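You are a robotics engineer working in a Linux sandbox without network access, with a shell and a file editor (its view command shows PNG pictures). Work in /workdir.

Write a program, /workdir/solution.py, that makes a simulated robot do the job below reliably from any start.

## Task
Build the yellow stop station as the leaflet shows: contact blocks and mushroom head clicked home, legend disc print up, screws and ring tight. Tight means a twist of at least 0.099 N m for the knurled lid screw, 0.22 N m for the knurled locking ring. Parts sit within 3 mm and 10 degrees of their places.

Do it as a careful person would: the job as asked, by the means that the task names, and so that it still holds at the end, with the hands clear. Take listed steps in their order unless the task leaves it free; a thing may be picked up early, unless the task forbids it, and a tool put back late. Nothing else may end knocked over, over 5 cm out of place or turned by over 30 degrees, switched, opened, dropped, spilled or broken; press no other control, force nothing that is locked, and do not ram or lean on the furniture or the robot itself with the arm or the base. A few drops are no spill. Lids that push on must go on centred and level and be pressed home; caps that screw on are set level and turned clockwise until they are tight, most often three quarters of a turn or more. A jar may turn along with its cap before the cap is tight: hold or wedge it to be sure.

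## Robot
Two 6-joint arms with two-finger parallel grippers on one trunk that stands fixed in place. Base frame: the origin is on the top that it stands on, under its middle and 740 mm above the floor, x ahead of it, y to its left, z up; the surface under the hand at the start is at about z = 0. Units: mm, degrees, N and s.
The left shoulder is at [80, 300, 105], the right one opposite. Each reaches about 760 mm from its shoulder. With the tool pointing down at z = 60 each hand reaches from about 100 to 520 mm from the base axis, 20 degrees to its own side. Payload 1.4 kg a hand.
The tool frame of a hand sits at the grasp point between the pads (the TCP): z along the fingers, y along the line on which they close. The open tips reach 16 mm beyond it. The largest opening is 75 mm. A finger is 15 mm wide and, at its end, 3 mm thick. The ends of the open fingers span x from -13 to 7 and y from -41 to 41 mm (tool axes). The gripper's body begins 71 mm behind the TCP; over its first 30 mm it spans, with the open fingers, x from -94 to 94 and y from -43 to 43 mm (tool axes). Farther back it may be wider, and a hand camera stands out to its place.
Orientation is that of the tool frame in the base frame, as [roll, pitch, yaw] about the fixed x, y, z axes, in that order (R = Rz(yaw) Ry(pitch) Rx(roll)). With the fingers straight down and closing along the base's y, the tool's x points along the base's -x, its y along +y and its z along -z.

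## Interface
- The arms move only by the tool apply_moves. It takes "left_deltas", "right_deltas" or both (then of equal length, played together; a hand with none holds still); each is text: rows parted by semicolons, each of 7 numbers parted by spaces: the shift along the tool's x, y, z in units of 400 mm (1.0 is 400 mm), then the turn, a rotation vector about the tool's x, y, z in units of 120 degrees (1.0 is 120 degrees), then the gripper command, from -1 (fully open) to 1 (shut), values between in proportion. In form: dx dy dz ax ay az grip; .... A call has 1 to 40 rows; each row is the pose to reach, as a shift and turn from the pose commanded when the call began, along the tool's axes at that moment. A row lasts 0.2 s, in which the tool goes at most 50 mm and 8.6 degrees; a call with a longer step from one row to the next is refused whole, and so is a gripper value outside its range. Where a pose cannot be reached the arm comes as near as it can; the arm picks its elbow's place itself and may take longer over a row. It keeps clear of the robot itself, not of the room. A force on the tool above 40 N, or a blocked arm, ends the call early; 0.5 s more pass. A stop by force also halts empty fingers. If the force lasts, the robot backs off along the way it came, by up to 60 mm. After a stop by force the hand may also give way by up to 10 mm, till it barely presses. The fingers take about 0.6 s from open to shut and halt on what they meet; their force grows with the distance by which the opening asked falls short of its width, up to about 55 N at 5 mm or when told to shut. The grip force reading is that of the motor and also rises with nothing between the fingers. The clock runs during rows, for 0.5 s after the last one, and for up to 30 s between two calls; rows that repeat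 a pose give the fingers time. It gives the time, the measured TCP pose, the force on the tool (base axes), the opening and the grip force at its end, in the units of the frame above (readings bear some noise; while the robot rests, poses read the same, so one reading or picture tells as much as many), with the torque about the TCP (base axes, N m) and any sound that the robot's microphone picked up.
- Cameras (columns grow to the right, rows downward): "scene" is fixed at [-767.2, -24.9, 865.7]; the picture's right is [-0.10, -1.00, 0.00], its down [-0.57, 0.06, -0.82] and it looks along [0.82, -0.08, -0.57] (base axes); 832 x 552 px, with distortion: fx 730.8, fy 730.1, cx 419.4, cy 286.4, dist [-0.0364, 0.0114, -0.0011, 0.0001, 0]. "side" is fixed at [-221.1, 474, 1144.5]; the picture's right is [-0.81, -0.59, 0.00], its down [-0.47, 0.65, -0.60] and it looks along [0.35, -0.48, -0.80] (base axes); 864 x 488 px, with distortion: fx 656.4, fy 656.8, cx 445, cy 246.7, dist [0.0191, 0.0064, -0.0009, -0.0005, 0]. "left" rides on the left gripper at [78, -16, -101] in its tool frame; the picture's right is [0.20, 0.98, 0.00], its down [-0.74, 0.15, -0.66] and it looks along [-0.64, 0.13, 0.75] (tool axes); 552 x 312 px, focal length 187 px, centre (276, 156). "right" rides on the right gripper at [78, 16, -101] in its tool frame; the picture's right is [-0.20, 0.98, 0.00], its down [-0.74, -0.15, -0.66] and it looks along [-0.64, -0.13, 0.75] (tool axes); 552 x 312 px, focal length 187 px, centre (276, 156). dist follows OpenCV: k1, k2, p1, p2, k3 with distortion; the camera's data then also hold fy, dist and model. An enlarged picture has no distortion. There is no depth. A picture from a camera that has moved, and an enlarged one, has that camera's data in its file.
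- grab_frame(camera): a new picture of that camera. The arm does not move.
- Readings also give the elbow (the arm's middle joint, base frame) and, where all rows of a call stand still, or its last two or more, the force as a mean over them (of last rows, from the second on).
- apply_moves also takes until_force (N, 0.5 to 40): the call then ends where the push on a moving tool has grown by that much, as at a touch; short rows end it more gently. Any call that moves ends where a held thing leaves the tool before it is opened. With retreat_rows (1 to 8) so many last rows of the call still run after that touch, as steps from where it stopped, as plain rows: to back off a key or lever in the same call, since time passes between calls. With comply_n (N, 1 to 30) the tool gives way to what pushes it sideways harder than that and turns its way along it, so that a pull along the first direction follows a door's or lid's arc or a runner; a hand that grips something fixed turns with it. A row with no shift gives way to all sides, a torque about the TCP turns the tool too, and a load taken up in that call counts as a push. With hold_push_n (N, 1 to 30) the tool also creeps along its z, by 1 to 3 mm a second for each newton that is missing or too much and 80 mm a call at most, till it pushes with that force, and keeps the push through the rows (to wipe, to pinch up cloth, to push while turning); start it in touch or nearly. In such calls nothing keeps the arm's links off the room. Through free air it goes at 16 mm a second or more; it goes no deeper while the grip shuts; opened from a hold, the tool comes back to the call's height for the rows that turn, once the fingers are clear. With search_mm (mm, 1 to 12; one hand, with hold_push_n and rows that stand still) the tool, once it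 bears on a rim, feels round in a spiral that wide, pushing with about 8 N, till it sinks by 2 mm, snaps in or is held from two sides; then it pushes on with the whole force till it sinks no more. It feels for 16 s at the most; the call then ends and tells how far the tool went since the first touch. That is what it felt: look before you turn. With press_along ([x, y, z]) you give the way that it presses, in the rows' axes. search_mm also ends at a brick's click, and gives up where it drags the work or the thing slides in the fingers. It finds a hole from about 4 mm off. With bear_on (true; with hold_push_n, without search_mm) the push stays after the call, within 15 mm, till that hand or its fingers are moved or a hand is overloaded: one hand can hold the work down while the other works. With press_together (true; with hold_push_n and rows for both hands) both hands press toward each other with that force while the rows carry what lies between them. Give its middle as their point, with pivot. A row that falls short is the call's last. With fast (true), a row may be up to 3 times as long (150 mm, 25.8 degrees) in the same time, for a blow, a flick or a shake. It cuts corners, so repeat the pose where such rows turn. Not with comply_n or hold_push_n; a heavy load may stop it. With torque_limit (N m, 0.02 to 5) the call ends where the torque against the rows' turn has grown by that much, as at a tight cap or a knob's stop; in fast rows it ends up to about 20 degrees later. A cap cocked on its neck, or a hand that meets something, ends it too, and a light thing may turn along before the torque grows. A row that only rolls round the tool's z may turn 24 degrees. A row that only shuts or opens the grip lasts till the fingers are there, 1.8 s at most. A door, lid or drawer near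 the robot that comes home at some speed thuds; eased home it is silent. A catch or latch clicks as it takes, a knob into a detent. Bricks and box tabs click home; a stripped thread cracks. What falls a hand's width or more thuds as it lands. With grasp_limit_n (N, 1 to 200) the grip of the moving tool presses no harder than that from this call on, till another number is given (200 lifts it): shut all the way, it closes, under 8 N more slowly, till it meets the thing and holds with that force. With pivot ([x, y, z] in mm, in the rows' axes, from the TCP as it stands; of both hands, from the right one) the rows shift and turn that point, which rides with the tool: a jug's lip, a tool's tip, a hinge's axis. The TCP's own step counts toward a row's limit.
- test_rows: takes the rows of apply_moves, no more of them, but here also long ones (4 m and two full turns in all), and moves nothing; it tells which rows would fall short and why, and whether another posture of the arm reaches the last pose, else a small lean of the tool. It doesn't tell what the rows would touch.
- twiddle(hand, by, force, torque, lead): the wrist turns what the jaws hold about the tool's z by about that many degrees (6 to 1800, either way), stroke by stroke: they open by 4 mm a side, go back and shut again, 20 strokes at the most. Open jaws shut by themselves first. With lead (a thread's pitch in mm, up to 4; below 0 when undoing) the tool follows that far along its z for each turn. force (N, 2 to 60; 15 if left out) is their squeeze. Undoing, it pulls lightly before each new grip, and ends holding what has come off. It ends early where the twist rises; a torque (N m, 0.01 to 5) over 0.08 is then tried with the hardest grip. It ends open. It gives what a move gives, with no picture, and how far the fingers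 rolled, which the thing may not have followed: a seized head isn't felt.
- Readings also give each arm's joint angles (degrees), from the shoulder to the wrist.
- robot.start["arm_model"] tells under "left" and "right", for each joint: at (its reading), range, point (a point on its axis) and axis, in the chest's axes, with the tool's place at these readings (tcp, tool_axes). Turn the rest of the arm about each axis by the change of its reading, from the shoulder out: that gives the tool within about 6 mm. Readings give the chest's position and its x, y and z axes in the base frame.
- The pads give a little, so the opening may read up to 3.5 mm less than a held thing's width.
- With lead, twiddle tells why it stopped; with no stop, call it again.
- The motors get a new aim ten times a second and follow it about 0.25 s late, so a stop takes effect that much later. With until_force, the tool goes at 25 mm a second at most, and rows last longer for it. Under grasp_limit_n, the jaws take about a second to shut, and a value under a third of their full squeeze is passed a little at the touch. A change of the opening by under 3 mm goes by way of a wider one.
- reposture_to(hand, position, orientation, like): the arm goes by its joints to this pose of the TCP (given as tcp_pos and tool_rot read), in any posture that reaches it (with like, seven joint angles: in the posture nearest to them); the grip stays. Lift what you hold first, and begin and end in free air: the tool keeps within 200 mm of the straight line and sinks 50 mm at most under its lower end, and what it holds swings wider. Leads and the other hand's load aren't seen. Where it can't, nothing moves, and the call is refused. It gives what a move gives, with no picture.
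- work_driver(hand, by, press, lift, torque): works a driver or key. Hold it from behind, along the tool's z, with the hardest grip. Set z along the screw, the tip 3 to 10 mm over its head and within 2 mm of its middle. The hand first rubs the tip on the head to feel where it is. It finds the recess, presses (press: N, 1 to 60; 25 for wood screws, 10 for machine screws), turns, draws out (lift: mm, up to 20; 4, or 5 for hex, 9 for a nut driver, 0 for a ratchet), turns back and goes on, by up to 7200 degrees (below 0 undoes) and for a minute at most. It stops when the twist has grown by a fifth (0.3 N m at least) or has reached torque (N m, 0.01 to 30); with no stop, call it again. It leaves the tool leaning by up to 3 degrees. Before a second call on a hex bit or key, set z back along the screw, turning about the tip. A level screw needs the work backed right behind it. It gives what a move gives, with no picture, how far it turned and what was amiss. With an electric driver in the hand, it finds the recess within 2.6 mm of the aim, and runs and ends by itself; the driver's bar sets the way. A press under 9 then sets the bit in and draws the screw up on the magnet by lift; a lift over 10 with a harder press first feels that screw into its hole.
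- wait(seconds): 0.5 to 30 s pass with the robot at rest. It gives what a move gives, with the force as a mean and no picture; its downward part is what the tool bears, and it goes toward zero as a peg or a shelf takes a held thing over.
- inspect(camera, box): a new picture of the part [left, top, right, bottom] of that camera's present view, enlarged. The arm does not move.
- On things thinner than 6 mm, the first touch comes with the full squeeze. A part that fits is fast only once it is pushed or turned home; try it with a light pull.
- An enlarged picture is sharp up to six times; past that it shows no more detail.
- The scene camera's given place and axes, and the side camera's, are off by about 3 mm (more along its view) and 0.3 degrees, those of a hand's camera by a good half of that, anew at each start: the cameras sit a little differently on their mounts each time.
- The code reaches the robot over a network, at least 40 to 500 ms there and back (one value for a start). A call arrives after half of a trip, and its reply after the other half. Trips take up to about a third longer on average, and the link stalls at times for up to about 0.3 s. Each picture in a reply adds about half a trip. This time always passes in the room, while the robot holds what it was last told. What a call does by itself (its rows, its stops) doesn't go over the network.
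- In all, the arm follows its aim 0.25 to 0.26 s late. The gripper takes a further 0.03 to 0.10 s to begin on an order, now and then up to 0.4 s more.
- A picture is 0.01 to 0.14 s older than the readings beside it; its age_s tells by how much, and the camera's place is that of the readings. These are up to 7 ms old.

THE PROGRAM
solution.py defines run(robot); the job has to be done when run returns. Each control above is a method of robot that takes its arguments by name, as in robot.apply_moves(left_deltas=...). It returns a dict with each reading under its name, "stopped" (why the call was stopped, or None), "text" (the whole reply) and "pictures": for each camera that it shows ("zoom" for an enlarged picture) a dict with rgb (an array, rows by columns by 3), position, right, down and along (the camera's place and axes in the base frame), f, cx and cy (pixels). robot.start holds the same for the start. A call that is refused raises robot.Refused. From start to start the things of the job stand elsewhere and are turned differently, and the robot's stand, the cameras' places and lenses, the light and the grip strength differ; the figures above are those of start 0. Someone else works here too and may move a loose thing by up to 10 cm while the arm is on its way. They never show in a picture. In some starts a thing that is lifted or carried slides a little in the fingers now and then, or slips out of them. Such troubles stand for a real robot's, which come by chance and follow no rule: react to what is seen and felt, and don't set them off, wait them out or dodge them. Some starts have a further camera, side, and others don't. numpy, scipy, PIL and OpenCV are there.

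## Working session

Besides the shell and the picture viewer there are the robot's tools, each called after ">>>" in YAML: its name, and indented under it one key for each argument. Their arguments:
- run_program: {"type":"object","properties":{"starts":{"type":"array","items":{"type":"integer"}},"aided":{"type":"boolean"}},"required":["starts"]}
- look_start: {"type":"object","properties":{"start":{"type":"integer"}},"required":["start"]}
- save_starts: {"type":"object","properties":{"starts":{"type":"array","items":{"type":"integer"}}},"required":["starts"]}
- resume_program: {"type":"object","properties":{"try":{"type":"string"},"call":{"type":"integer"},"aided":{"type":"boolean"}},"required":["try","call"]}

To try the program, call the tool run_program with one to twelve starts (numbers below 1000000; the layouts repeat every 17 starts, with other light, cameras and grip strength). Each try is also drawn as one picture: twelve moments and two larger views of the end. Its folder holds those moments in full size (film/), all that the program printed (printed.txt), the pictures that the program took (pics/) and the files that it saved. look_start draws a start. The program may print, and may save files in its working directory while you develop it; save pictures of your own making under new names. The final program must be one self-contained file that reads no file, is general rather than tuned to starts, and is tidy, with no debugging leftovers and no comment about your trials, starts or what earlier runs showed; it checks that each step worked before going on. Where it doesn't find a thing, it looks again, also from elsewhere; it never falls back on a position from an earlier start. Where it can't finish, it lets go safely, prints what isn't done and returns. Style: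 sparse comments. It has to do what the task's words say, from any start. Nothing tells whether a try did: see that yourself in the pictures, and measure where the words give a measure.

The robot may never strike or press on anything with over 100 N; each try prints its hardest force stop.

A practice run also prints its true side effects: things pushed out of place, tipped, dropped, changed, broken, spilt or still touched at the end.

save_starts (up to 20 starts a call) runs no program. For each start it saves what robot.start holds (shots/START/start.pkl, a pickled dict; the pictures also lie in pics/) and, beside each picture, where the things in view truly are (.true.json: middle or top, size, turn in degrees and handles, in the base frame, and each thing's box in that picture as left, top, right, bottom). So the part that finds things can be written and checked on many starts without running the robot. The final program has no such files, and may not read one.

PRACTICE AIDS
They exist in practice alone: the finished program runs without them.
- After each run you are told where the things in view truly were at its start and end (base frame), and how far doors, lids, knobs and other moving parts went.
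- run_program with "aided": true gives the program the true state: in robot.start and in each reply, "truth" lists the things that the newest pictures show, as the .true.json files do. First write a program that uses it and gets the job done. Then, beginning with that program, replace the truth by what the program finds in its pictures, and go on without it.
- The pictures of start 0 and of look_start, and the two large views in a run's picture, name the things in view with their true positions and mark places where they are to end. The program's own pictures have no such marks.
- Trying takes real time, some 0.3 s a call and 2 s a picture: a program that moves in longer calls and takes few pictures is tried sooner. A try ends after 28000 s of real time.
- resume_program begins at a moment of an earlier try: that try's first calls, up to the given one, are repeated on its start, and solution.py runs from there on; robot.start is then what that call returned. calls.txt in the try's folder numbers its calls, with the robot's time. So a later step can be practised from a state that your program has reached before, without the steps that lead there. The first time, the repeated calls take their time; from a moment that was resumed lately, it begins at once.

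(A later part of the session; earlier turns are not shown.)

```bash
cd /workdir; cat src/j_handling.py src/k_job.py
```

```text
# ---------------------------------------------------------------------------------------------- handling parts


def confirm(arm, *things, border=8.0):
    """Measures things anew from where the hand is. One that isn't where it should be is given up for lost."""
    view = arm.view_of(*things, border=border)
    for thing in things:
        if arm.measure(view, thing) or thing.hand and find_in_hand(arm):
            continue
        if thing.hand:
            arm.chances = 0
        else:
            thing.lose()
        raise Trouble(f"the {thing.kind.name} is not where it should be")


def find_in_hand(arm, *hunches):
    """Looks for the held part wherever it may have slid or swung to between the pads."""
    thing, view = arm.load, arm.view_of(arm.load, border=25)
    slips = [PADS @ shift(x, 0, z) @ turn("y", angle) @ inv(PADS)
             for x, z in ((0, 0), (6, 0), (-6, 0), (0, 6), (0, -6)) for angle in range(-45, 46, 15)]
    poses = [arm.pose @ local for local in hunches] + [arm.pose @ slip @ thing.local for slip in slips]
    support, pose = arm.best_of(view, thing, poses, spread(thing.pose, 3, 3, 8, 8) * thing.free + 0.01 * np.eye(6))
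    if support > thing.kind.least:
        thing.put(inv(arm.pose) @ pose, thing.leeway / 9, arm)
    return support > thing.kind.least and arm.measure(view, thing)


def withdraw(arm, rise=12.0):
    """Lifts the hand till what it holds is clear, then draws it back along its fingers, as far as the arm reaches."""
    space, best = Space(arm.world, arm), (-np.inf, ())
    for more, stages in itertools.product((0, 12, 24, 36), (slice(2, 4), slice(2, 3), slice(1, 2))):
        poses = approach(arm.pose, rise + more)[stages]
        q = arm.joints_for(poses)
        if ((q > LOWEST - 2) & (q < HIGHEST + 2)).all():
            room = space.clearance(np.linspace(q[0], q[-1], 4), arm.gap, arm.cargo).min()
            best = max(best, (min(room, 4) + stages.stop - more / 30, poses), key=lambda way: way[0])
    if len(best[1]):
        arm.glide(*best[1])


def take(arm, thing, tool):
    """Notes that the shut fingers have drawn the part between them."""
    seen = untwist(inv(arm.pose @ PADS) @ thing.pose @ tool @ PADS)
    local = PADS @ twist(seen * [1, 0, 1, 0, 1, 0]) @ inv(tool @ PADS)
    thing.put(local, between_pads(local, [0.7, 0.3, 0.7, 0.7, 1.5, 1]), arm)
    arm.load = thing


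def let_go(arm, wider):
    thing, pose, arm.load = arm.load, arm.load.pose, None
    thing.put(pose, spread(pose, 1, 1, 1, 2))
    arm.open(arm.gap + wider)


def pick(world, arm, thing, grasp, makeshift):
    def goal(stage=0):
        return approach(bent(thing.pose @ grasp.pose, *makeshift, gap, grasp.give))[stage]

    gap = opening(grasp, makeshift[0])
    park(world.other(arm))
    arm.travel(goal(3), gap)
    planned = goal()
    if recognise(arm, thing.kind, thing.middle) is not thing and not thing.lost:
        confirm(arm, thing, border=20)
    if thing.lost or norm(untwist(inv(planned) @ goal()) * [1, 1, 1, 0.6, 0.6, 0.6]) > 9:
        raise Trouble(f"the {thing.kind.name} has been moved")
    arm.glide(goal(2))
    for _ in range(3):
        arm.settle(goal(2), 8)
        confirm(arm, thing)
        if norm((arm.pose - goal(2))[:2, 3]) < 1.5:
            break
    if arm.lowest_tip(goal())[2] < 1.5 and abs(goal()[2, 1]) < 0.2:
        arm.feel_table(goal())
    arm.sink(goal())
    for _ in range(3):
        log("  at grasp", (arm.pose - goal())[:3, 3])  #dbg
        if norm((arm.pose - goal())[:3, 3] * [0.5, 0.5, 1]) < 1.3:
            break
        arm.settle(goal(), 6)
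    if abs(goal()[2, 1]) > 0.2:
        gap = grasp.width + 2.5
        arm.open(gap)
        arm.sink(shift(z=-2.5) @ goal())
        log("  deeper", (arm.pose - goal())[:3, 3], untwist(inv(arm.pose @ PADS) @ thing.pose @ grasp.pose @ PADS))  #dbg
    arm.shut()
    log("  shut", arm.gap, grasp.width, arm.reply[arm.name + "_grasp_force"])  #dbg
    where, as_it_lay = arm.pose, inv(arm.pose) @ thing.pose
    if -2.4 < arm.gap - grasp.width < 1.5 + abs(makeshift[0]) / 6:
        take(arm, thing, grasp.pose)
        withdraw(arm)
        if arm.measure(arm.view_of(thing), thing) or find_in_hand(arm, as_it_lay):
            return
        arm.glide(shift(z=12) @ where)
        arm.sink(where)
        arm.load = None
    thing.lose(fallen=True)
    arm.open(opening(grasp, makeshift[0]))
    raise Trouble(f"the {thing.kind.name} was not grasped")


def set_down(world, arm, pose):
    def goal(stage=0):
        return approach(pose @ inv(thing.local))[stage]

    thing, kind = arm.load, arm.load.kind
    arm.travel(goal(3))
    if not arm.measure(arm.view_of(thing), thing):
        find_in_hand(arm)
    arm.glide(goal(2))
    arm.sink(shift(z=-0.5) @ goal())
    let_go(arm, 10)
    withdraw(arm)
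    rests = [nearest_like(kind, levelled(kind, thing.pose, rest), thing.pose) for rest in kind.rests]
    rest = min(rests, key=lambda rest: norm(untwist(inv(rest) @ thing.pose)))
    thing.fallen |= norm(untwist(inv(rest) @ thing.pose) / [3, 3, 3, 10, 10, 10]) > 1
    thing.put(rest, spread(rest, 2, 0.2, 0.1, 3))
    if recognise(arm, kind, thing.middle) is not thing and not thing.lost:
        thing.fallen = True
        confirm(arm, thing, border=20)


def fetch(world, kind, places):
    """Gets a part into a hand so that it can go into one of the places, by way of the table if need be."""
    for _ in range(8):
        find_station(world)
        arm = next((arm for arm in world.arms if arm.load), None)
        if arm is None:
            things = [thing for thing in world.things if thing.kind is kind]
            for camera in world.fixed:
                scan(camera)
            search(world, things + [world.station])
            things = [thing for thing in things if not thing.lost]
            if not things or world.station.lost:
                raise Missing(f"the {kind.name} or the base is not to be seen")
            find_holder(world)
            thing = min(things, key=lambda thing: norm(thing.middle - world.station.middle))
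            arm, grasp, makeshift, direct = choose_grasp(world, thing, places)
            if not arm.met:
                meet(world, arm)
                continue
            arm.chances = 3 * direct
            pick(world, arm, thing, grasp, makeshift)
        place, like = choose_place(world, arm, places) if arm.chances > 0 else (None, None)
        if place:
            return arm, place, like
        set_down(world, arm, choose_stopover(world, arm, places))
    raise Trouble(f"the {kind.name} can't be grasped as it has to be")


def recover(world):
    """Gets the hands clear after a step that went wrong."""
    for arm in world.arms:
        with contextlib.suppress(Trouble):
            if arm.grip == 1 and not arm.load:
                arm.open(arm.gap + 8)
            if arm.pose[2, 3] < 70 or Space(world, arm).clearance(arm.joints[None], arm.gap)[0] < 10:
                withdraw(arm, 20)
            if arm.met:
                scan(arm)


def insist(world, step, *arguments, tries=9):
    """Does a step, and again if it goes wrong."""
    for world.setbacks in itertools.count():
        try:
            return step(world, *arguments)
        except Trouble as trouble:
            tries -= 3 if isinstance(trouble, Missing) else 1
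            print(f"{trouble}; {'trying again' if tries > 0 else 'giving up'}")
            log("TROUBLE", trouble, "t=%.0f" % max(arm.reply["clock"] for arm in world.arms))  #dbg
            recover(world)
            if tries <= 0:
                raise
# ---------------------------------------------------------------------------------------------- the job

SLOTS = [Place(shift(x, 0, 13.9), 0, 6.1, 50, 12, 14) for x in (-17, 0, 17)]
NOTCHES = [Place(shift(x, 0, 23.4), 11.5, 18.6, 37, 12, 0) for x in (-35.6, 35.6)]
LID_PLACE = Place(shift(z=43), 0, 5, 22, 12, 15)
HOLES = [Place(shift(s * 28, s * 27, 77), 14, 33.6, 42, 40, 0) for s in (1, -1)]
DISC_PLACE = Place(shift(z=77), 7.5, 14.3, 33, 12, 0)
RING_PLACE = Place(shift(z=79), 9.5, 12.3, 31, 5, 0)
HEAD_PLACE = Place(shift(z=92.7), 0, 9.8, 18, 12, 20)
STEPS = [(RED_BLOCK, SLOTS[::2]), (GREEN_BLOCK, SLOTS[1:2]), (RED_BLOCK, SLOTS[::2]), (GROMMET, NOTCHES),
         (GROMMET, NOTCHES), (LID, [LID_PLACE]), (SCREW, HOLES), (SCREW, HOLES), (DISC, [DISC_PLACE]),
         (RING, [RING_PLACE]), (HEAD, [HEAD_PLACE])]

# Width and height of the pinch, how high the part stands on the start of its thread, the turn from there to its
# seat, and the twist in N m to leave it with.
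Thread = collections.namedtuple("Thread", "width height start angle twist")
THREADS = {SCREW: Thread(15.4, 4, 3, 1450, 0.19), RING: Thread(31.3, 3, 9.5, 2160, 0.3)}
ROLL_FRICTION = SLACK[5] * STIFFNESS[5]


def offset(world, thing, place):
    """How a part stands to its place: the shift of its lowest point and its turn."""
    seat, foot = world.station.pose @ place.pose, shift(z=thing.model.points[:, 2].min())
    return untwist(inv(seat @ foot) @ nearest_like(thing.kind, thing.pose, seat) @ foot)


def align(world, arm, place, goal, aim):
    """Brings the held part in line with its place, or beside it by aim, just above where it enters."""
    thing = arm.load
    for count in range(8):
        arm.settle(goal(place.entry + 4, aim))
        thing.loosen(np.diag(np.square([0.05, 0.05, 0.05, 0.1, 0.1, 0.1])))
        confirm(arm, world.station, thing)
        miss = offset(world, thing, place)
        log("  miss", miss)  #dbg
        if norm(miss[:2] - aim) < 0.7 + 0.2 * count and abs(miss[3:5 if thing.kind.round else 6]).max() < 1.3:
            return
    raise Trouble(f"the {thing.kind.name} doesn't come in line with its place")


def lower(world, arm, place, goal, aim, effort):
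    """Lets the held part down into its place and presses it home if it needs that. Tells whether it got there."""
    thing = arm.load
    for height in [place.entry - 8] * (place.entry > place.release + 12) + [place.release]:
        arm.sink(goal(height + 1 - 2 * effort, aim))
        if place.force:
            arm.press(thing.pose[:3, 3], effort * place.force)
        confirm(arm, world.station, thing)
        miss = offset(world, thing, place)
        log("  lowered", height, miss, arm.clicked)  #dbg
        if miss[2] > (height + place.entry) / 2 + 2 * arm.clicked or norm(miss[:2]) > 6:
            return False
        aim = miss[:2]
    return True


def clicked_home(arm, place):
    """Whether a part that has been pressed down was heard to click, if need be under more force, or resists a pull."""
    for effort in (1.5, 2):
        if not arm.clicked:
            arm.press(arm.load.pose[:3, 3], effort * place.force)
    before = arm.pose[2, 3]
    if not arm.clicked:
        arm.press(arm.load.pose[:3, 3], -6)
    return arm.pose[2, 3] < before + 3


def insert(world, arm, place, like):
    """Takes the held part down into its place. Where it sticks, it is lifted and aimed nearer or farther, as that
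    is the direction in which the camera measures worst."""
    def goal(height, aside=(0, 0)):
        return world.station.pose @ shift(*aside, height) @ place.pose @ like @ inv(thing.local)

    def rise(height):
        arm.glide(shift(z=goal(height)[2, 3] - arm.pose[2, 3]) @ arm.pose)

    thing = arm.load
    arm.travel(goal(place.clear + 3))
    confirm(arm, world.station, thing, border=15)
    arm.settle(goal(place.clear + 3), 6)
    confirm(arm, world.station, thing)
    arm.glide(goal(place.clear), goal(place.entry + 5), speed=0.2)
    try:
        for farther, effort in ((0, 1), (1, 1), (-1, 1.3), (2, 1.3), (-2, 1.6)):
            ray = (thing.middle - arm.eye[:3, 3]) @ world.station.pose[:3, :3]
            aim, arm.clicked = farther * ray[:2] / (0.6 * norm(ray) + abs(ray[2])), False
            align(world, arm, place, goal, aim)
            if lower(world, arm, place, goal, aim, effort):
                if not place.force or thing.kind is LID or clicked_home(arm, place):
                    return
            rise(place.entry + 5)
        raise Trouble(f"the {thing.kind.name} doesn't go in")
    except Trouble:
        if arm.load:
            rise(place.clear)
        raise


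def height_of(world, arm, thing, place):
    """How high a loose part stands above its place; inf if it isn't seen in line with it."""
    seat = nearest_like(thing.kind, world.station.pose @ place.pose, thing.pose)
    thing.put(seat, thing.leeway)
    view = arm.view_of(world.station, thing, border=12)
    arm.measure(view, world.station)
    seat, heights = nearest_like(thing.kind, world.station.pose @ place.pose, seat), np.arange(0, place.entry + 2, 2.5)
    support, pose = arm.best_of(view, thing, shift(z=heights) @ seat,
                                np.diag(np.square([0.5, 0.5, 1.2, 1.5, 1.5, 1])), 0.05 * (heights > 4))
    thing.put(pose, spread(pose, 1, 1, 1, 2))
    log("  height", thing.kind.name, "%.2f" % support, offset(world, thing, place))  #dbg
    return offset(world, thing, place)[2] if support > thing.kind.least - 0.1 else np.inf


def stands_below(world, arm, thing, place, limit):
    """Whether a loose part is in its place below a height, as seen from where the hand is or else from elsewhere."""
    views = itertools.chain([arm], vantages(arm, (world.station.pose @ place.pose)[:3, 3], ((0, 70), (50, 70), (-50, 70))))
    return any(height_of(world, arm, thing, place) < limit for _ in views)


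def put_in(world, kind, places):
    """Fetches a part and leaves it in one of the places, a threaded one on the start of its thread."""
    arm, place, like = fetch(world, kind, places)
    thing = arm.load
    arm.chances -= 1
    insert(world, arm, place, like)
    let_go(arm, 7)
    released = arm.pose
    withdraw(arm, 20)
    if place.force:
        top = move(world.station.pose @ place.pose, [(0, 0, kind.model.solids[0].points[:, 2].max())])[0]
        tips_on_top = frame(released[:3, :3], top) @ shift(np.clip(60 * released[2, 0], -6, 6), 0, -TIP)
        world.latched.append((arm, inv(world.station.pose) @ tips_on_top, place.force))
    if kind is GROMMET and 2.5 < height_of(world, arm, thing, place) < place.entry - 2:
        arm.open(8)
        arm.glide(shift(z=14) @ released)
        arm.sink(shift(z=-4) @ released)
        withdraw(arm, 20)
    limit = 4 + (THREADS[kind].start if kind in THREADS else 0)
    if not place.force and kind is not RING and not stands_below(world, arm, thing, place, limit):
        thing.lose(fallen=True)
        raise Trouble(f"the {kind.name} has not dropped into its place")
    return thing, place


def press_home(world):
    """Presses with the fingertips on every part that has been clicked in and isn't covered yet."""
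    find_station(world)
    for arm, tool, force in world.latched:
        park(world.other(arm))
        arm.travel(shift(z=20) @ world.station.pose @ tool, 14)
        confirm(arm, world.station, border=15)
        arm.settle(shift(z=6) @ world.station.pose @ tool)
        arm.sink(shift(z=-1) @ world.station.pose @ tool)
        arm.press((arm.pose @ PADS)[:3, 3], 1.3 * force)
        withdraw(arm)
    world.popped = False


def widest_stroke(world, arm, thing, place, thread):
    """Pinches about a part's axis, 3 degrees apart, that make a wide clockwise turn with as little lean as there is
    room for, and at which of them the hand can come and go."""
    space, gap, strokes = Space(world, arm, [thing]), thread.width + 9, []
    for lean in range(0, 31, 6):
        tools = np.array([place.pose @ pinch(thread.height, azimuth, lean) for azimuth in range(180, -180, -3)])
        free, entry = (space.strain(np.stack([shift(z=up) @ world.station.pose @ tools for up in ups]), gap)
                       for ups in ((-1, 5), (0, 10, 20)))
        order = np.roll(np.arange(len(free)), -free.argmax())
        runs = [list(run) for ok, run in itertools.groupby(order, lambda k: free[k] < 4) if ok]
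        strokes += [(len(run) - 1.5 * lean, tools[run], entry[run].argmin()) for run in runs
                    if len(run) > 20 and entry[run].min() < 5]
    if not strokes:
        raise Trouble(f"there is no room to turn the {thing.kind.name}")
    log("  strokes", [(round(leaning(s[1] @ inv(turn("z", 0)))[0]), len(s[1]), s[0]) for s in strokes])  #dbg
    return max(strokes, key=lambda stroke: stroke[0])[1:]


def wring(arm, path, twist):
    """Turns on in small steps, with the hardest grip and bearing down, and tells whether the twist was reached."""
    lead, felt = arm.lead(arm.pose[:3, 3], 8), []
    arm.shut()
    arm.send(path[0] + np.outer([0.3, 0.7, 1], lead))
    for joints in path[1:]:
        arm.send([joints + lead])
        felt.append(arm.reply[arm.name + "_ft_torque"][2] - ROLL_FRICTION)
        if len(felt) > 3 and min(np.mean(felt[-4:]), felt[-1]) > twist or len(felt) > 9 and max(felt) < 0.4 * twist:
            break
    log("  wring", np.array(felt), "z %.1f" % arm.pose[2, 3])  #dbg
    arm.send(np.linspace(arm.commanded, arm.joints, 3)[1:])
    return np.mean(felt[-4:]) > twist


def screw_down(world, thing, place):
    """Runs a part down its thread stroke by stroke and tightens it."""
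    def joints(poses, up=0.0):
        return arm.joints_for(shift(z=up) @ world.station.pose @ poses)

    def swing(start, end):
        """Takes the open fingers from one pinch of the stroke to another."""
        arm.open(gap)
        if start != end:
            arm.send(arm.rows_along(joints(tools[np.linspace(start, end, abs(end - start) + 1, dtype=int)], 1), 3.4), fast=True)

    def reached():
        return abs(joints(tools)[:, 5] - arm.joints[5]).argmin()

    thread, limit, turned = THREADS[thing.kind], 0.1, 0
    find_station(world)
    arm = world.nearest_arm
    park(world.other(arm))
    (tools, entry), gap = widest_stroke(world, arm, thing, place, thread), thread.width + 9
    arm.open(gap)
    arm.travel(joints(tools[entry], 20))
    confirm(arm, world.station, border=15)
    arm.settle(shift(z=20) @ world.station.pose @ tools[entry], 6)
    arm.sink(world.station.pose @ tools[entry], 20)
    swing(entry, 0)
    for _ in range(20 + thread.angle // len(tools)):
        arm.shut(28)
        if abs(arm.gap - thread.width) > 4:
            raise Trouble(f"the {thing.kind.name} is not between the fingers")
        free = arm.send(arm.rows_along(joints(tools, -1), 3.4), fast=True, torque_limit=limit)
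        turned += 3 * reached()
        log("  stroke", turned, free, arm.gap, arm.reply[arm.name + "_ft_torque"], "t=%.0f" % arm.reply["clock"])  #dbg
        swing(reached(), 0)
        world.station.loosen(spread(world.station.pose, 0.3, 0, 0, 0.5))
        arm.measure(arm.view_of(world.station), world.station)
        if free and turned < 1.2 * thread.angle:
            continue
        arm.settle(world.station.pose @ tools[0], 6)
        tight = wring(arm, joints(np.array([blend(a, b, share) for a, b in zip(tools[:20], tools[1:]) for share in (0, 0.5)])), thread.twist)
        swing(reached(), entry if tight else 0)
        if tight:
            arm.glide(shift(z=20) @ arm.pose)
            height_of(world, arm, thing, place)  #dbg
            return
        if turned > 1.7 * thread.angle:
            break
        limit += 0.02
        arm.settle(world.station.pose @ tools[0], 6)
    raise Trouble(f"the {thing.kind.name} doesn't get tight")


def join(world, thing, place):
    """Makes a part that is in its place a part of the station."""
    station, solids, sign = world.station, world.station.model.solids, world.station.kind.sign
    if thing.kind is LID:
        solids, sign = [solids[0], box(-37, 37, -36, 36, 10, 43, "black", weight=0)], LID.sign._replace(height=68)
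        station.loosen(spread(station.pose, 0.5, 1, 0.5, 0.5))
        world.latched = []
    station.kind = Kind(BASE.name, solids + [solid.moved(place.pose) for solid in thing.model.solids],
                        station.bodies + carried(thing.bodies, place.pose), sign, 2, least=BASE.least)
    station.model, station.bodies = station.kind.model, station.kind.bodies
    station.loosen(spread(station.pose, 0.3, 0, 0, 0.3))
    world.things.remove(thing)
    world.filled.append(place)


def vacant(world, places):
    """The places that are still free. The slots are filled from the near end, as the fingers are broad on the far side."""
    places = [place for place in places if not any(place is filled for filled in world.filled)]
    places.sort(key=lambda place: norm((world.station.pose @ place.pose)[:3, 3] - SHOULDER[world.nearest_arm.name]))
    return places if world.filled else places[:1]


def assemble(world):
    for kind, places in STEPS[len(world.filled):]:
        thing, place = insist(world, put_in, kind, vacant(world, places))
        if kind in THREADS:
            insist(world, screw_down, thing, place, tries=3)
        join(world, thing, place)
        if world.popped:
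            insist(world, press_home, tries=3)
        checkpoint(world, "DONE " + kind.name)  #dbg


def stand_clear(world):
    """Sets down whatever a hand still holds and takes both hands away."""
    for arm in world.arms:
        with contextlib.suppress(Trouble):
            if arm.load:
                set_down(world, arm, choose_stopover(world, arm, STEPS[len(world.filled)][1]))
        with contextlib.suppress(Trouble):
            park(arm)


def run(robot):
    world = World(robot)
    try:
        insist(world, survey, tries=3)
        assemble(world)
    except Exception as trouble:
        missing = ", ".join(kind.name for kind, _ in STEPS[len(world.filled):])
        print(f"Not done, as {trouble}: {missing}")
    stand_clear(world)
```

```bash
cd /workdir; cat src/g_planning.py src/z_debug.py
```

```text
# ---------------------------------------------------------------------------------------------- planning

# Balls that cover an arm: the link that carries each, its place there and its radius.
ARM_BALLS = np.array([
    (0, 0, 0, -60, 42), (1, 0, 0, 0, 50), (1, 0, 0, 90, 40), (1, 0, 0, 180, 40), (2, 0, 0, 0, 52), (2, 45, 0, 55, 50),
    (2, 120, 0, 60, 36), (2, 180, 0, 60, 36), (3, 0, 0, 0, 44), (4, 0, 0, 0, 42), (4, 0, 0, 55, 42),
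    (6, -44, 0, -120, 41), (6, 84, 16, -107, 22), (6, 25, 8, -107, 14), (6, 55, 12, -107, 14)]
    + [(6, x, y, -80, 23) for x in (-76, -44, -12) for y in (-30, 0, 30)])
FINGER_BALLS = np.array([(x, r + inner, z, r) for z, front, back, count, inner, r in (
    (12.6, 4.7, -4.7, 3, 0, 1.5), (6, 4.3, -9.5, 3, 0, 2), (-2, 3.6, -15.5, 3, 0, 2.6), (-12, 2.8, -23.5, 4, 0.5, 3.6),
    (-25, 0, -35, 3, 0.5, 6.5), (-42, -3, -50, 3, 0.5, 11), (-58, -7, -65, 3, 0.5, 14))
    for x in np.linspace(front, back, count)])
MAST = [post(60, 0, 50), post(48, 50, 110), post(32, 0, 520, shift(z=90) @ turn("y", -21))]
HOME, TUCKED = np.array([0.0, -15, 100, 68, 90, 0]), np.array([0.0, -27, 119, 66, 90, 0])
STRETCHED = 22  # the elbow's angle at which the arm has next to no reach left
FAR = 20.0


def arm_balls(arm, q, gap, load=()):
    """Centres and radii of the balls that cover an arm in some postures, and the points that it carries."""
    frames = shift(*arm.belief.mean[arm.stand]) @ links(arm.name, q + arm.errors(q))
    places = np.c_[ARM_BALLS[:, 1:4] * [1, 1 if arm.name == "right" else -1, 1], np.ones(len(ARM_BALLS))]
    centres = [np.einsum("nsij,sj->nsi", frames[:, ARM_BALLS[:, 0], :3], places)]
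    finger = FINGER_BALLS[:, :3] + np.reshape(gap, (-1, 1, 1)) * [0, 0.5, 0]
    centres += [move(frames[:, 6], points) for points in (finger, finger * [1, -1, 1], np.reshape(load, (-1, 3)))]
    return np.concatenate(centres, 1), np.r_[ARM_BALLS[:, 4], np.tile(FINGER_BALLS[:, 3], 2), np.ones(len(load))]


class Space:
    """The room that one arm has to move in."""

    def __init__(self, world, arm, without=()):
        self.arm, other = arm, world.other(arm)
        centres, radii = arm_balls(other, other.joints[None], other.gap)
        bodies = MAST + [Body(shift(*c), np.zeros(3), 0, r + 10) for c, r in zip(centres[0], radii) if r > 4]
        for thing in world.known():
            if thing.hand is not arm and thing not in without:
                bodies += carried(thing.bodies, thing.pose)
        poses, self.half, self.corner, self.ball = (np.array(column) for column in zip(*bodies))
        self.centres, self.axes = poses[:, :3, 3], poses[:, :3, :3]

    def distance(self, centres, radii):
        """From each ball to the nearest body, up to FAR."""
        bound = norm(self.half, axis=1) + self.ball + FAR
        squares = (centres**2).sum(1)[:, None] - 2 * centres @ self.centres.T + (self.centres**2).sum(1)
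        i, j = np.nonzero(squares < (bound + radii[:, None])**2)
        d = abs(np.einsum("ni,nij->nj", centres[i] - self.centres[j], self.axes[j])) - self.half[j]
        flat = d[:, :2] + self.corner[j, None]
        d = np.c_[norm(np.maximum(flat, 0), axis=1) + np.minimum(flat.max(1), 0) - self.corner[j], d[:, 2]]
        gaps = np.full(len(centres), FAR)
        np.minimum.at(gaps, i, norm(np.maximum(d, 0), axis=1) + np.minimum(d.max(1), 0) - self.ball[j] - radii[i])
        return gaps

    def clearance(self, q, gap, load=()):
        gap, gaps = np.broadcast_to(gap, len(q)), [np.zeros(0)]
        for k in range(0, len(q), 100):
            centres, radii = arm_balls(self.arm, q[k:k + 100], gap[k:k + 100], load)
            own = norm(centres[:, 11:, None] - centres[:, None, :4], axis=3) - radii[11:, None] - radii[:4]
            centres, radii = centres[:, 2:], radii[2:]
            room = self.distance(centres.reshape(-1, 3), np.tile(radii, len(centres))).reshape(len(centres), -1)
            height = centres[..., 2] - radii + 2.5 * (radii < 2.1)  # the fingertips may touch the table
            gaps.append(np.minimum(np.minimum(room, height).min(1), own.min((1, 2))))
        return np.concatenate(gaps)

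    def strain(self, ways, gap):
        """How awkward each way is; a way is a few tool poses, the first one at the work. inf if it can't be gone."""
        q = self.arm.joints_for(ways)
        margin = np.minimum(np.minimum(q - LOWEST, HIGHEST - q).min(2), (q[..., 2] - STRETCHED) / 2).min(0)
        cost, k = np.full(len(margin), np.inf), np.flatnonzero(margin > 2)
        gap, clear = np.broadcast_to(gap, len(margin)), np.full(len(margin), FAR)
        for step in q:
            clear[k] = np.minimum(clear[k], self.clearance(step[k], gap[k]))
            k = k[clear[k] > 0.7]
        cost[k] = 4 * np.exp(-margin[k] / 5) + 3 * np.exp(-clear[k] / 1.5) + ((q[0, k, 4:] - [90, 0])**2) @ [2e-4, 3e-5]
        cost[k] += 20 * np.exp((STRETCHED - q[:, k, 2].min(0)) / 6)
        return cost

    def route(self, goal, gap, load=()):
        """Densely spaced joint angles from where the arm is to the goal."""
        start, rng = self.arm.joints, np.random.default_rng(0)
        ends = self.clearance(np.array([start, goal]), gap, load)
        lifts = [[q + share * (HOME - q) * [0, 1, 1, 1, 1, 0] for share in (0, 0.15, 0.3, 0.6, 1)] for q in (start, goal)]
        detours = [(a, b) for a in lifts[0] for b in lifts[1]]
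        detours.sort(key=lambda via: abs(np.diff([start, *via, goal], axis=0))[:, :4].sum())
        for _ in range(150):
            scatter = rng.normal(size=(2, 6)) * [15, 15, 15, 20, 15, 25] * rng.random()
            detours.append(np.clip([lift[rng.integers(5)] for lift in lifts] + scatter, LOWEST + 20, HIGHEST - 3))
        best, best_path = -np.inf, None
        for via in detours:
            corners = np.array([start, *via, goal])
            path = np.concatenate([np.linspace(a, b, 1 + int(abs((b - a) * [1, 1, 1, 1, 0.6, 0.3]).max() / 1.2), False)
                                   for a, b in zip(corners, corners[1:])] + [[goal]])
            tips = forward(self.arm.name, path)[:, :3, 3]
            wanted = np.minimum(ends[:, None] - 1 + 0.12 * norm(tips - tips[[0, -1], None], axis=2), 14).min(0)
            spare = (self.clearance(path, gap, load) - wanted).min()
            if spare > best:
                best, best_path = spare, path
            if spare >= 0:
                break
        if best < -4 or ends[1] < -2:
            raise Trouble("there is no free way for the arm")
        return best_path


def approach(poses, rise=12.0, back=30.0):
    return np.stack([poses, shift(z=rise / 2) @ poses, shift(z=rise) @ poses, shift(z=rise) @ poses @ shift(z=-back)])


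def leaning(poses):
    return np.degrees(np.arctan2(-poses[..., 2, 0], -poses[..., 2, 2]))


def bent(tools, skew, up, gap, give):
    """Tool poses turned about the vertical through the pads, raised, and drawn back till the tips clear the table."""
    pads = (tools @ PADS)[..., :3, 3].T
    tools = shift(z=up) @ shift(*pads) @ turn("z", skew) @ shift(*-pads) @ tools
    x, y, z, height = (tools @ shift(z=TIP))[..., 2, :].T
    back = np.clip((6 * abs(x) + (gap / 2 + 3) * abs(y) - height - 0.5) / np.hypot(x, z), 0, give) / np.hypot(x, z)
    return tools @ shift(back * x, 0, back * z)


def opening(grasp, skew=0):
    return min(grasp.width + 10 + 19 * np.tan(np.radians(abs(skew))), 75)


# Heights above a place: where the fingers let go, where the part can first touch, and where it is well clear.
Place = collections.namedtuple("Place", "pose release entry clear lean force")
# Ways to bend a grasp that doesn't fit as it is: degrees to turn it about the vertical and mm to raise it.
MAKESHIFTS = [(s * skew, 0) for skew in (8, 15, 25, 35, 45, 55, 65) for s in (1, -1)]
MAKESHIFTS += [(skew, up) for skew in (0, 15, -15) for up in (2, 4, 6)] + [(0, 0)]
LET_FALL = 5  # from how high a part may be let go over the table


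def grasp_costs(space, kind, grasps, poses, place=None, makeshift=None):
    """For each pose of a part, each grasp and each of the part's like turns, the cost of holding it so."""
    skew, up = makeshift or (0, 0)
    tools = poses[:, None, None] @ kind.turns @ np.array([g.pose for g in grasps])[:, None]
    cost = 14 * abs(tools[..., 2, 1]) + [[g.cost / 2 + abs(skew) / 10 + 1.5 * up if abs(skew) <= g.skew and up < g.width / 2
                                          else np.inf] for g in grasps]
    gaps = np.zeros(cost.shape) + [[g.width + 5 if place else opening(g, skew)] for g in grasps]
    gives = np.zeros(cost.shape) + [[g.give] for g in grasps]
    usable = (abs(tools[..., 2, 1]) < (0.75 if makeshift else 0.1)) & (tools[..., 2, 2] < -0.5) & (cost < np.inf)
    if place:
        usable &= [[g.cost < ROUGH] for g in grasps]
        cost += np.polyval([1.5, 0, 1, 0], np.square((leaning(tools) - place.lean) / 20))
        ways = approach(shift(z=place.release) @ tools[usable], place.clear - place.release, 0)
    else:
        cost += np.square((leaning(tools) - 10) / 50)
        ways = approach(bent(tools[usable], skew, up, gaps[usable], gives[usable]))
    cost[usable] += np.max([space.strain(ways, gaps[usable] - less) for less in ((0, 6) if place else (0,))], 0)
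    return np.where(usable, cost, np.inf)


def fitting_costs(space, kind, grasps, places, makeshift=None):
    """For each place, grasp and like turn, the cost of putting a part in."""
    station = space.arm.world.station.pose
    costs = [grasp_costs(space, kind, grasps, (station @ place.pose)[None], place, makeshift)[0] for place in places]
    return np.array(costs) + norm(station[:3, 3] - SHOULDER[space.arm.name]) / 100


def free_spots(world, thing, count=6):
    """Places on the table, well apart, where a part can be set down."""
    hull = ConvexHull(world.ground).equations
    grid = np.stack(np.meshgrid(np.arange(60, 520, 12.0), np.arange(-500, 500, 12.0), [14.0]), -1).reshape(-1, 3)
    grid = grid[(grid[:, :2] @ hull[:, :2].T + hull[:, 2]).max(1) < -15]
    size = norm(move(thing.kind.rests[0], thing.kind.balls)[:, :2], axis=1).max()
    space = Space(world, world.arms[0], [thing])
    room = space.distance(grid, np.full(len(grid), size + 15)) + 15
    reach = np.array([norm((grid - SHOULDER[arm.name])[:, :2], axis=1) for arm in world.arms])
    merit = np.where(room > 6, room - abs(reach - 270).min(0) / 8, -np.inf)
    spots = []
    for bonus in [-reach.max(0) / 3] + [0] * (count - 1):
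        if merit.max() > -np.inf:
            spots.append(grid[(merit + bonus).argmax(), :2])
            merit[norm(grid[:, :2] - spots[-1], axis=1) < 90] = -np.inf
    return spots


def stopovers(world, thing, spaces, ends):
    """Poses on the table, the costs for each arm and grasp of putting a part there, and of the rest of the way."""
    kind = thing.kind
    rests = [rest for rest in kind.rests if kind.bottom(rest) < 1][:None if thing.fallen else 1]
    poses = np.array([shift(*spot) @ yaw @ rest for spot in free_spots(world, thing, 4 if len(rests) > 1 else 6)
                      for rest in rests for yaw in kind.yaws(rest, 22.5)])
    if not len(poses):
        raise Trouble("there is no room on the table")
    picks, falls = (np.stack([grasp_costs(space, kind, kind.grasps, shift(z=up) @ poses).min(2) for space in spaces], 1)
                    for up in (0, LET_FALL))
    puts = np.minimum(picks, falls + 2)
    hops = np.array([(pick + puts).min((1, 2)) for pick in picks])
    hops += norm(poses[:, None, :2, 3] - poses[:, :2, 3], axis=2) / 300
    rest = (picks + ends).min((1, 2))
    for _ in range(3):
        rest = np.minimum(rest, (hops + rest + 5).min(1))
    return poses, puts, rest + 5 + norm(poses[:, :2, 3] - thing.pose[:2, 3], axis=1) / 300


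def choose_grasp(world, thing, places):
    """How the cheapest way to one of the places begins: arm, grasp, makeshift, and whether it leads straight there."""
    kind, spaces = thing.kind, [Space(world, arm, [thing]) for arm in world.arms]
    ends = np.array([fitting_costs(space, kind, kind.grasps, places).min((0, 2)) for space in spaces])
    for variants in ([None], [None] + MAKESHIFTS):
        picks = np.array([[grasp_costs(space, kind, kind.grasps, thing.pose[None], None, variant)[0]
                           + 2 * (not space.arm.met) + 4 * bool(variant) for space in spaces] for variant in variants])
        picks += world.whims(picks.shape[:3])[..., None]
        if picks.min() < 9:
            break
    total = (picks[0].min(2) + ends)[None]
    if picks.min() < np.inf and not total.min() < ends.min() + 7:
        _, puts, rest = stopovers(world, thing, spaces, ends)
        total = np.r_[total, [picks.min((0, 3)) + (puts + np.minimum(rest, 99)[:, None, None]).min(0)]]
    if total.min() == np.inf:
        raise Trouble(f"no grasp brings the {kind.name} to its place")
    detour, side, index = np.unravel_index(total.argmin(), total.shape)
    picks = picks[:None if detour else 1, side, index]
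    variant, like = np.unravel_index(picks.argmin(), picks.shape)
    grasp = kind.grasps[index]._replace(pose=kind.turns[like] @ kind.grasps[index].pose)
    log("  plan", kind.name, thing.pose[:3, 3], world.arms[side].name, "total %.1f" % total.min(), "via table" if detour else "direct", "lean %.0f" % leaning(thing.pose @ grasp.pose), "w", grasp.width, grasp.cost, variants[variant], "tilt %.2f" % (thing.pose @ grasp.pose)[2, 1], "up", thing.pose[2, :3], "askew" * thing.askew)  #dbg
    return world.arms[side], grasp, variants[variant] or (0, 0), not detour


def choose_place(world, arm, places):
    """The place that the held part is best put in, and in which of its like turns."""
    held = [Grasp(inv(arm.load.local), arm.gap)]
    costs = fitting_costs(Space(world, arm), arm.load.kind, held, places, (0, 0))[:, 0]
    index, like = np.unravel_index((costs + world.whims(costs.shape) / 2).argmin(), costs.shape)
    log("  target", index, "%.1f" % costs.min())  #dbg
    return (places[index], arm.load.kind.turns[like]) if costs.min() < 22 else (None, None)


def choose_stopover(world, arm, places):
    """A pose on the table for the held part. If it is held so that no rest can be reached, any low pose."""
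    thing, kind, space = arm.load, arm.load.kind, Space(world, arm)
    spaces, held = [Space(world, either, [thing]) for either in world.arms], [Grasp(inv(thing.local), arm.gap)]
    ends = np.array([fitting_costs(either, kind, kind.grasps, places).min((0, 2)) for either in spaces])
    poses, _, rest = stopovers(world, thing, spaces, ends)
    anyhow = np.array([shift(*spot) @ pinch(2, azimuth, 12) @ thing.local
                       for spot in free_spots(world, thing) for azimuth in (-45, 0, 45)])
    anyhow = shift(z=np.maximum(2 - kind.bottom(anyhow), 0)) @ anyhow
    poses = np.concatenate([poses, shift(z=LET_FALL) @ poses, anyhow])
    rest = np.r_[np.minimum(rest, 99), np.minimum(rest, 99) + 2, np.full(len(anyhow), 90)]
    costs = grasp_costs(space, kind, held, poses, None, (0, 0))[:, 0] + rest[:, None]
    index, like = np.unravel_index(costs.argmin(), costs.shape)
    log("  target table", poses[index][:3, 3], "up", poses[index][2, :3], "%.1f" % costs.min(), "rest %.1f" % rest[index])  #dbg
    if costs.min() == np.inf:
        raise Trouble(f"the {kind.name} can't be set down as it is held")
    return poses[index] @ kind.turns[like]
import pickle, time, os
from PIL import Image
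np.set_printoptions(precision=2, suppress=True, linewidth=220)
DBG = dict(n=0, log=None, save=True)
def log(*a):
    if DBG['log'] is None: DBG['log'] = open('log.txt', 'w', buffering=1)
    print(*a, file=DBG['log'])
def overlay(view, fit):
    im = (255 * (view.rgb / 255.)**0.7).astype(np.uint8); o = fit.outline
    if len(o.points):
        ok = (o.strength * np.exp(-0.5 * (o.misses(fit.pose) / 1.5)**4)).max(1) if hasattr(o, 'found') else np.zeros(len(o.points))
        for (x, y), s in zip(np.round(o.pixels(fit.pose)).astype(int), ok):
            if 0 <= y < im.shape[0] and 0 <= x < im.shape[1]: im[y, x] = (0, 255, 0) if s > 0.4 else (255, 0, 255)
    return im
def debug_fit(cam, view, thing, fit, good, loose=False):
    DBG['n'] += 1; name = thing.kind.name if thing else 'fingers'
    log('  fit%03d' % DBG['n'], cam.name, name + ('(held)' if thing and thing.hand else ''), ('ok' if good else 'BAD')+' LOOSE'*int(loose), 's=%.2f z=%.1f len=%d' % (fit.support, fit.surprise, fit.length), untwist(inv(fit.guess) @ fit.pose), truth_error(cam, thing), pure_depth(cam, view, thing))
    if DBG['save']:
        os.makedirs('fits', exist_ok=True); im = overlay(view, fit)
        cv2.putText(im, '%d %s %.2f' % (DBG['n'], name, fit.support), (3, 14), 0, 0.5, (255, 0, 0), 1)
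        Image.fromarray(im).save('fits/%03d.jpg' % DBG['n'], quality=92, subsampling=0)
def debug_send(arm, played):
    if played and sounds(arm.reply): log('  SOUND', arm.name, arm.reply['clock'], sounds(arm.reply))
    if not played: log('  STOP', arm.name, arm.reply['clock'], arm.reply['stopped'], [l for l in arm.reply['text'].split('\n') if 'reach' in l], arm.reply[arm.name + '_contact_force'])
def sounds(r):
    return [l for l in r['text'].split('\n') if not l.startswith(('left', 'right', 'clock', 'chest', 'stops so'))]
import sys, types
class Counting:
    def __init__(s, robot): s.r = robot; s.n = 0; s.start = robot.start; s.Refused = robot.Refused
    def __getattr__(s, k):
        f = getattr(s.r, k)
        def g(**a):
            s.n += 1; s.last = f(**a); return s.last
        return g
class _P(pickle.Pickler):
    def persistent_id(s, o):
        if isinstance(o, Counting): return ('robot',)
        if isinstance(o, (Kind, Place, type, types.FunctionType)):
            for k, v in globals().items():
                if v is o and (k.isupper() or getattr(v, '__module__', 0) == Kind.__module__): return ('g', k)
                if isinstance(v, list) and k.isupper():
                    for i, u in enumerate(v):
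                        if u is o: return ('l', k, i)
def checkpoint(w, name, *extra):
    n = w.robot.n
    with open('ck_%d.pkl' % n, 'wb') as f: _P(f).dump((w, n, extra))
    log('CHECKPOINT', n, name, 't=%.0f' % max(a.reply['clock'] for a in w.arms))
def restore(robot):
    class U(pickle.Unpickler):
        def persistent_load(s, p): return robot if p[0] == 'robot' else globals()[p[1]] if p[0] == 'g' else globals()[p[1]][p[2]]
    w, robot.n, extra = U(open(open('/workdir/dev/resume.txt').read().strip(), 'rb')).load()
    if not hasattr(w, 'popped'): w.popped, w.latched = False, []
    if not hasattr(w, 'rng'):
        w.setbacks, w.rng = 0, np.random.default_rng(0)
        for t in w.things: t.fallen = t.askew = False
    return (w,) + extra
def debug_hunch(view, kind, score, fit, eye):
    P = eye @ fit.pose
    if DBG.get('hunch'): log('      hunch', kind.name, P[:3, 3], 'up %.1f yaw %.0f' % (P[2, 2], np.degrees(np.arctan2(P[1, 1], P[0, 1])) - 90), 'tpl %.2f sup %.2f' % (score, fit.support))
def debug_recognise(cam, view, kind, spot, others, pose, merit, rest):
    log('    rec', cam.name, kind.name, spot, 'merit %.2f' % merit, *([] if pose is None else [pose[:3, 3], 'up', pose[2, :3], 'ASKEW' * (rest is None)]))
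    if DBG.get('rec'):
        os.makedirs('rec', exist_ok=True); DBG['r'] = DBG.get('r', 0) + 1
        pic = dict(rgb=view.rgb, f=view.focal, cx=view.centre[0] + .5, cy=view.centre[1] + .5)
        pickle.dump((cam.name, pic, cam.eye, cam.tone, kind.name, spot, [([(s.points, s.material, s.weight, s.crease) for s in m.solids], p) for m, p in others[-2:]], merit), open('rec/%03d.pkl' % DBG['r'], 'wb'))
def start_number(): return int(os.getcwd().split('start')[-1])
def debug_world(robot):
    if robot.start.get('clock', 0) > 0 or 'pictures' not in robot.start or 'scene' not in robot.start['pictures']: return restore(robot)[0]
def debug_setup(w):
    if os.path.exists('/workdir/dev/noside') and start_number() % 2 == 0: w.fixed = w.fixed[:1]
    DBG['depth'] = DBG['dump'] = os.path.exists('/workdir/dev/dump')
    log('START', start_number(), 'layout', start_number() % 17, [c.name for c in w.fixed])
def debug_survey(w):
    exec(open('/workdir/dev/stub.py').read(), globals()); compare(w); checkpoint(w, 'survey')

def run(robot):
    robot = Counting(robot); world = debug_world(robot)
    if world is None: world = World(robot); debug_setup(world)
    try:
        if not any(arm.met for arm in world.arms): insist(world, survey, tries=3); debug_survey(world)
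        assemble(world)
    except Trouble as trouble: print("Not done", trouble, len(world.filled))
    except Exception:
        import traceback; log('CRASH', traceback.format_exc()); print('CRASH')
    stand_clear(world)
    log("END", len(world.filled), "t=%.0f" % max(arm.reply["clock"] for arm in world.arms), "cpu %.0f" % time.process_time(), "rss %.0f" % (__import__("resource").getrusage(0).ru_maxrss / 1e3))

NAMES = {'base': 'base', 'lid': 'station lid', 'red block': 'block', 'green block': 'block', 'grommet': 'grommet', 'screw': 'lid screw', 'ring': 'ring', 'mushroom head': 'mushroom', 'legend disc': 'disc', 'holder': 'holder'}
CENTRES = {'base': 24, 'lid': 30, 'red block': 22, 'green block': 22, 'grommet': 9.4, 'screw': -10, 'ring': 5, 'mushroom head': 10.7, 'legend disc': 1, 'holder': 17.5}
def truth_error(cam, thing):
    """estimate minus truth, as (along the level ray, across, up), and tilts"""
    T = getattr(cam.world.robot, 'last', {}).get('truth')
    if not T or thing is None: return ''
    T = T if isinstance(T, list) else T.get('things', T)
    c = move(thing.pose, [(0, 0, CENTRES[thing.kind.name])])[0]
    T = [t for t in T if NAMES[thing.kind.name] in t['name']]
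    if not T: return ''
    t = min(T, key=lambda t: norm(c - t['centre'])); d = c - t['centre']; r = (c - cam.eye[:3, 3])[:2]; r /= norm(r)
    return 'ERR %5.1f %5.1f %5.1f tilt %.1f/%s' % (d[:2] @ r, d[1] * r[0] - d[0] * r[1], d[2], np.degrees(np.arccos(min(thing.pose[2, 2], 1))), t['tilt'])

def pure_depth(cam, view, thing):
    """where the picture alone puts the thing along the ray, relative to the estimate"""
    if thing is None or thing.lost or not DBG.get('depth'): return ''
    guess = inv(cam.eye) @ thing.pose; ray = (guess @ shift(*thing.model.middle))[:3, 3] @ guess[:3, :3]; d = norm(ray); ray = ray / d
    C = np.diag(np.square([0.7, 0.7, 0.7, 0.3, 0.3, 0.3])); C[:3, :3] += 100 * np.outer(ray, ray)
    f = Fit(view, thing.model, guess, C, cam.around(thing), guess); e = untwist(inv(guess) @ f.pose)
    if DBG.get('dump'):
        os.makedirs('dump', exist_ok=True); T = getattr(cam.world.robot, 'last', {}).get('truth')
        pic = dict(rgb=view.rgb, f=view.focal, cx=view.centre[0] + .5, cy=view.centre[1] + .5)
        ser = lambda m: [(s.points, s.material, s.weight, s.crease) for s in m.solids]
        near = [(ser(m), p) for m, p in cam.around(thing) if norm(p[:3, 3]) < 300]
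        pickle.dump(dict(pic=pic, eye=cam.eye, name=thing.kind.name, held=bool(thing.hand), model=ser(thing.model), pose=thing.pose, others=near, truth=T, cam=cam.name, t=cam.world.robot.n), open('dump/%03d.pkl' % DBG['n'], 'wb'))
    return 'DEPTH %.0f %+.1f +-%.1f' % (d, e[:3] @ ray, np.sqrt(ray @ f.covariance[:3, :3] @ ray))
```

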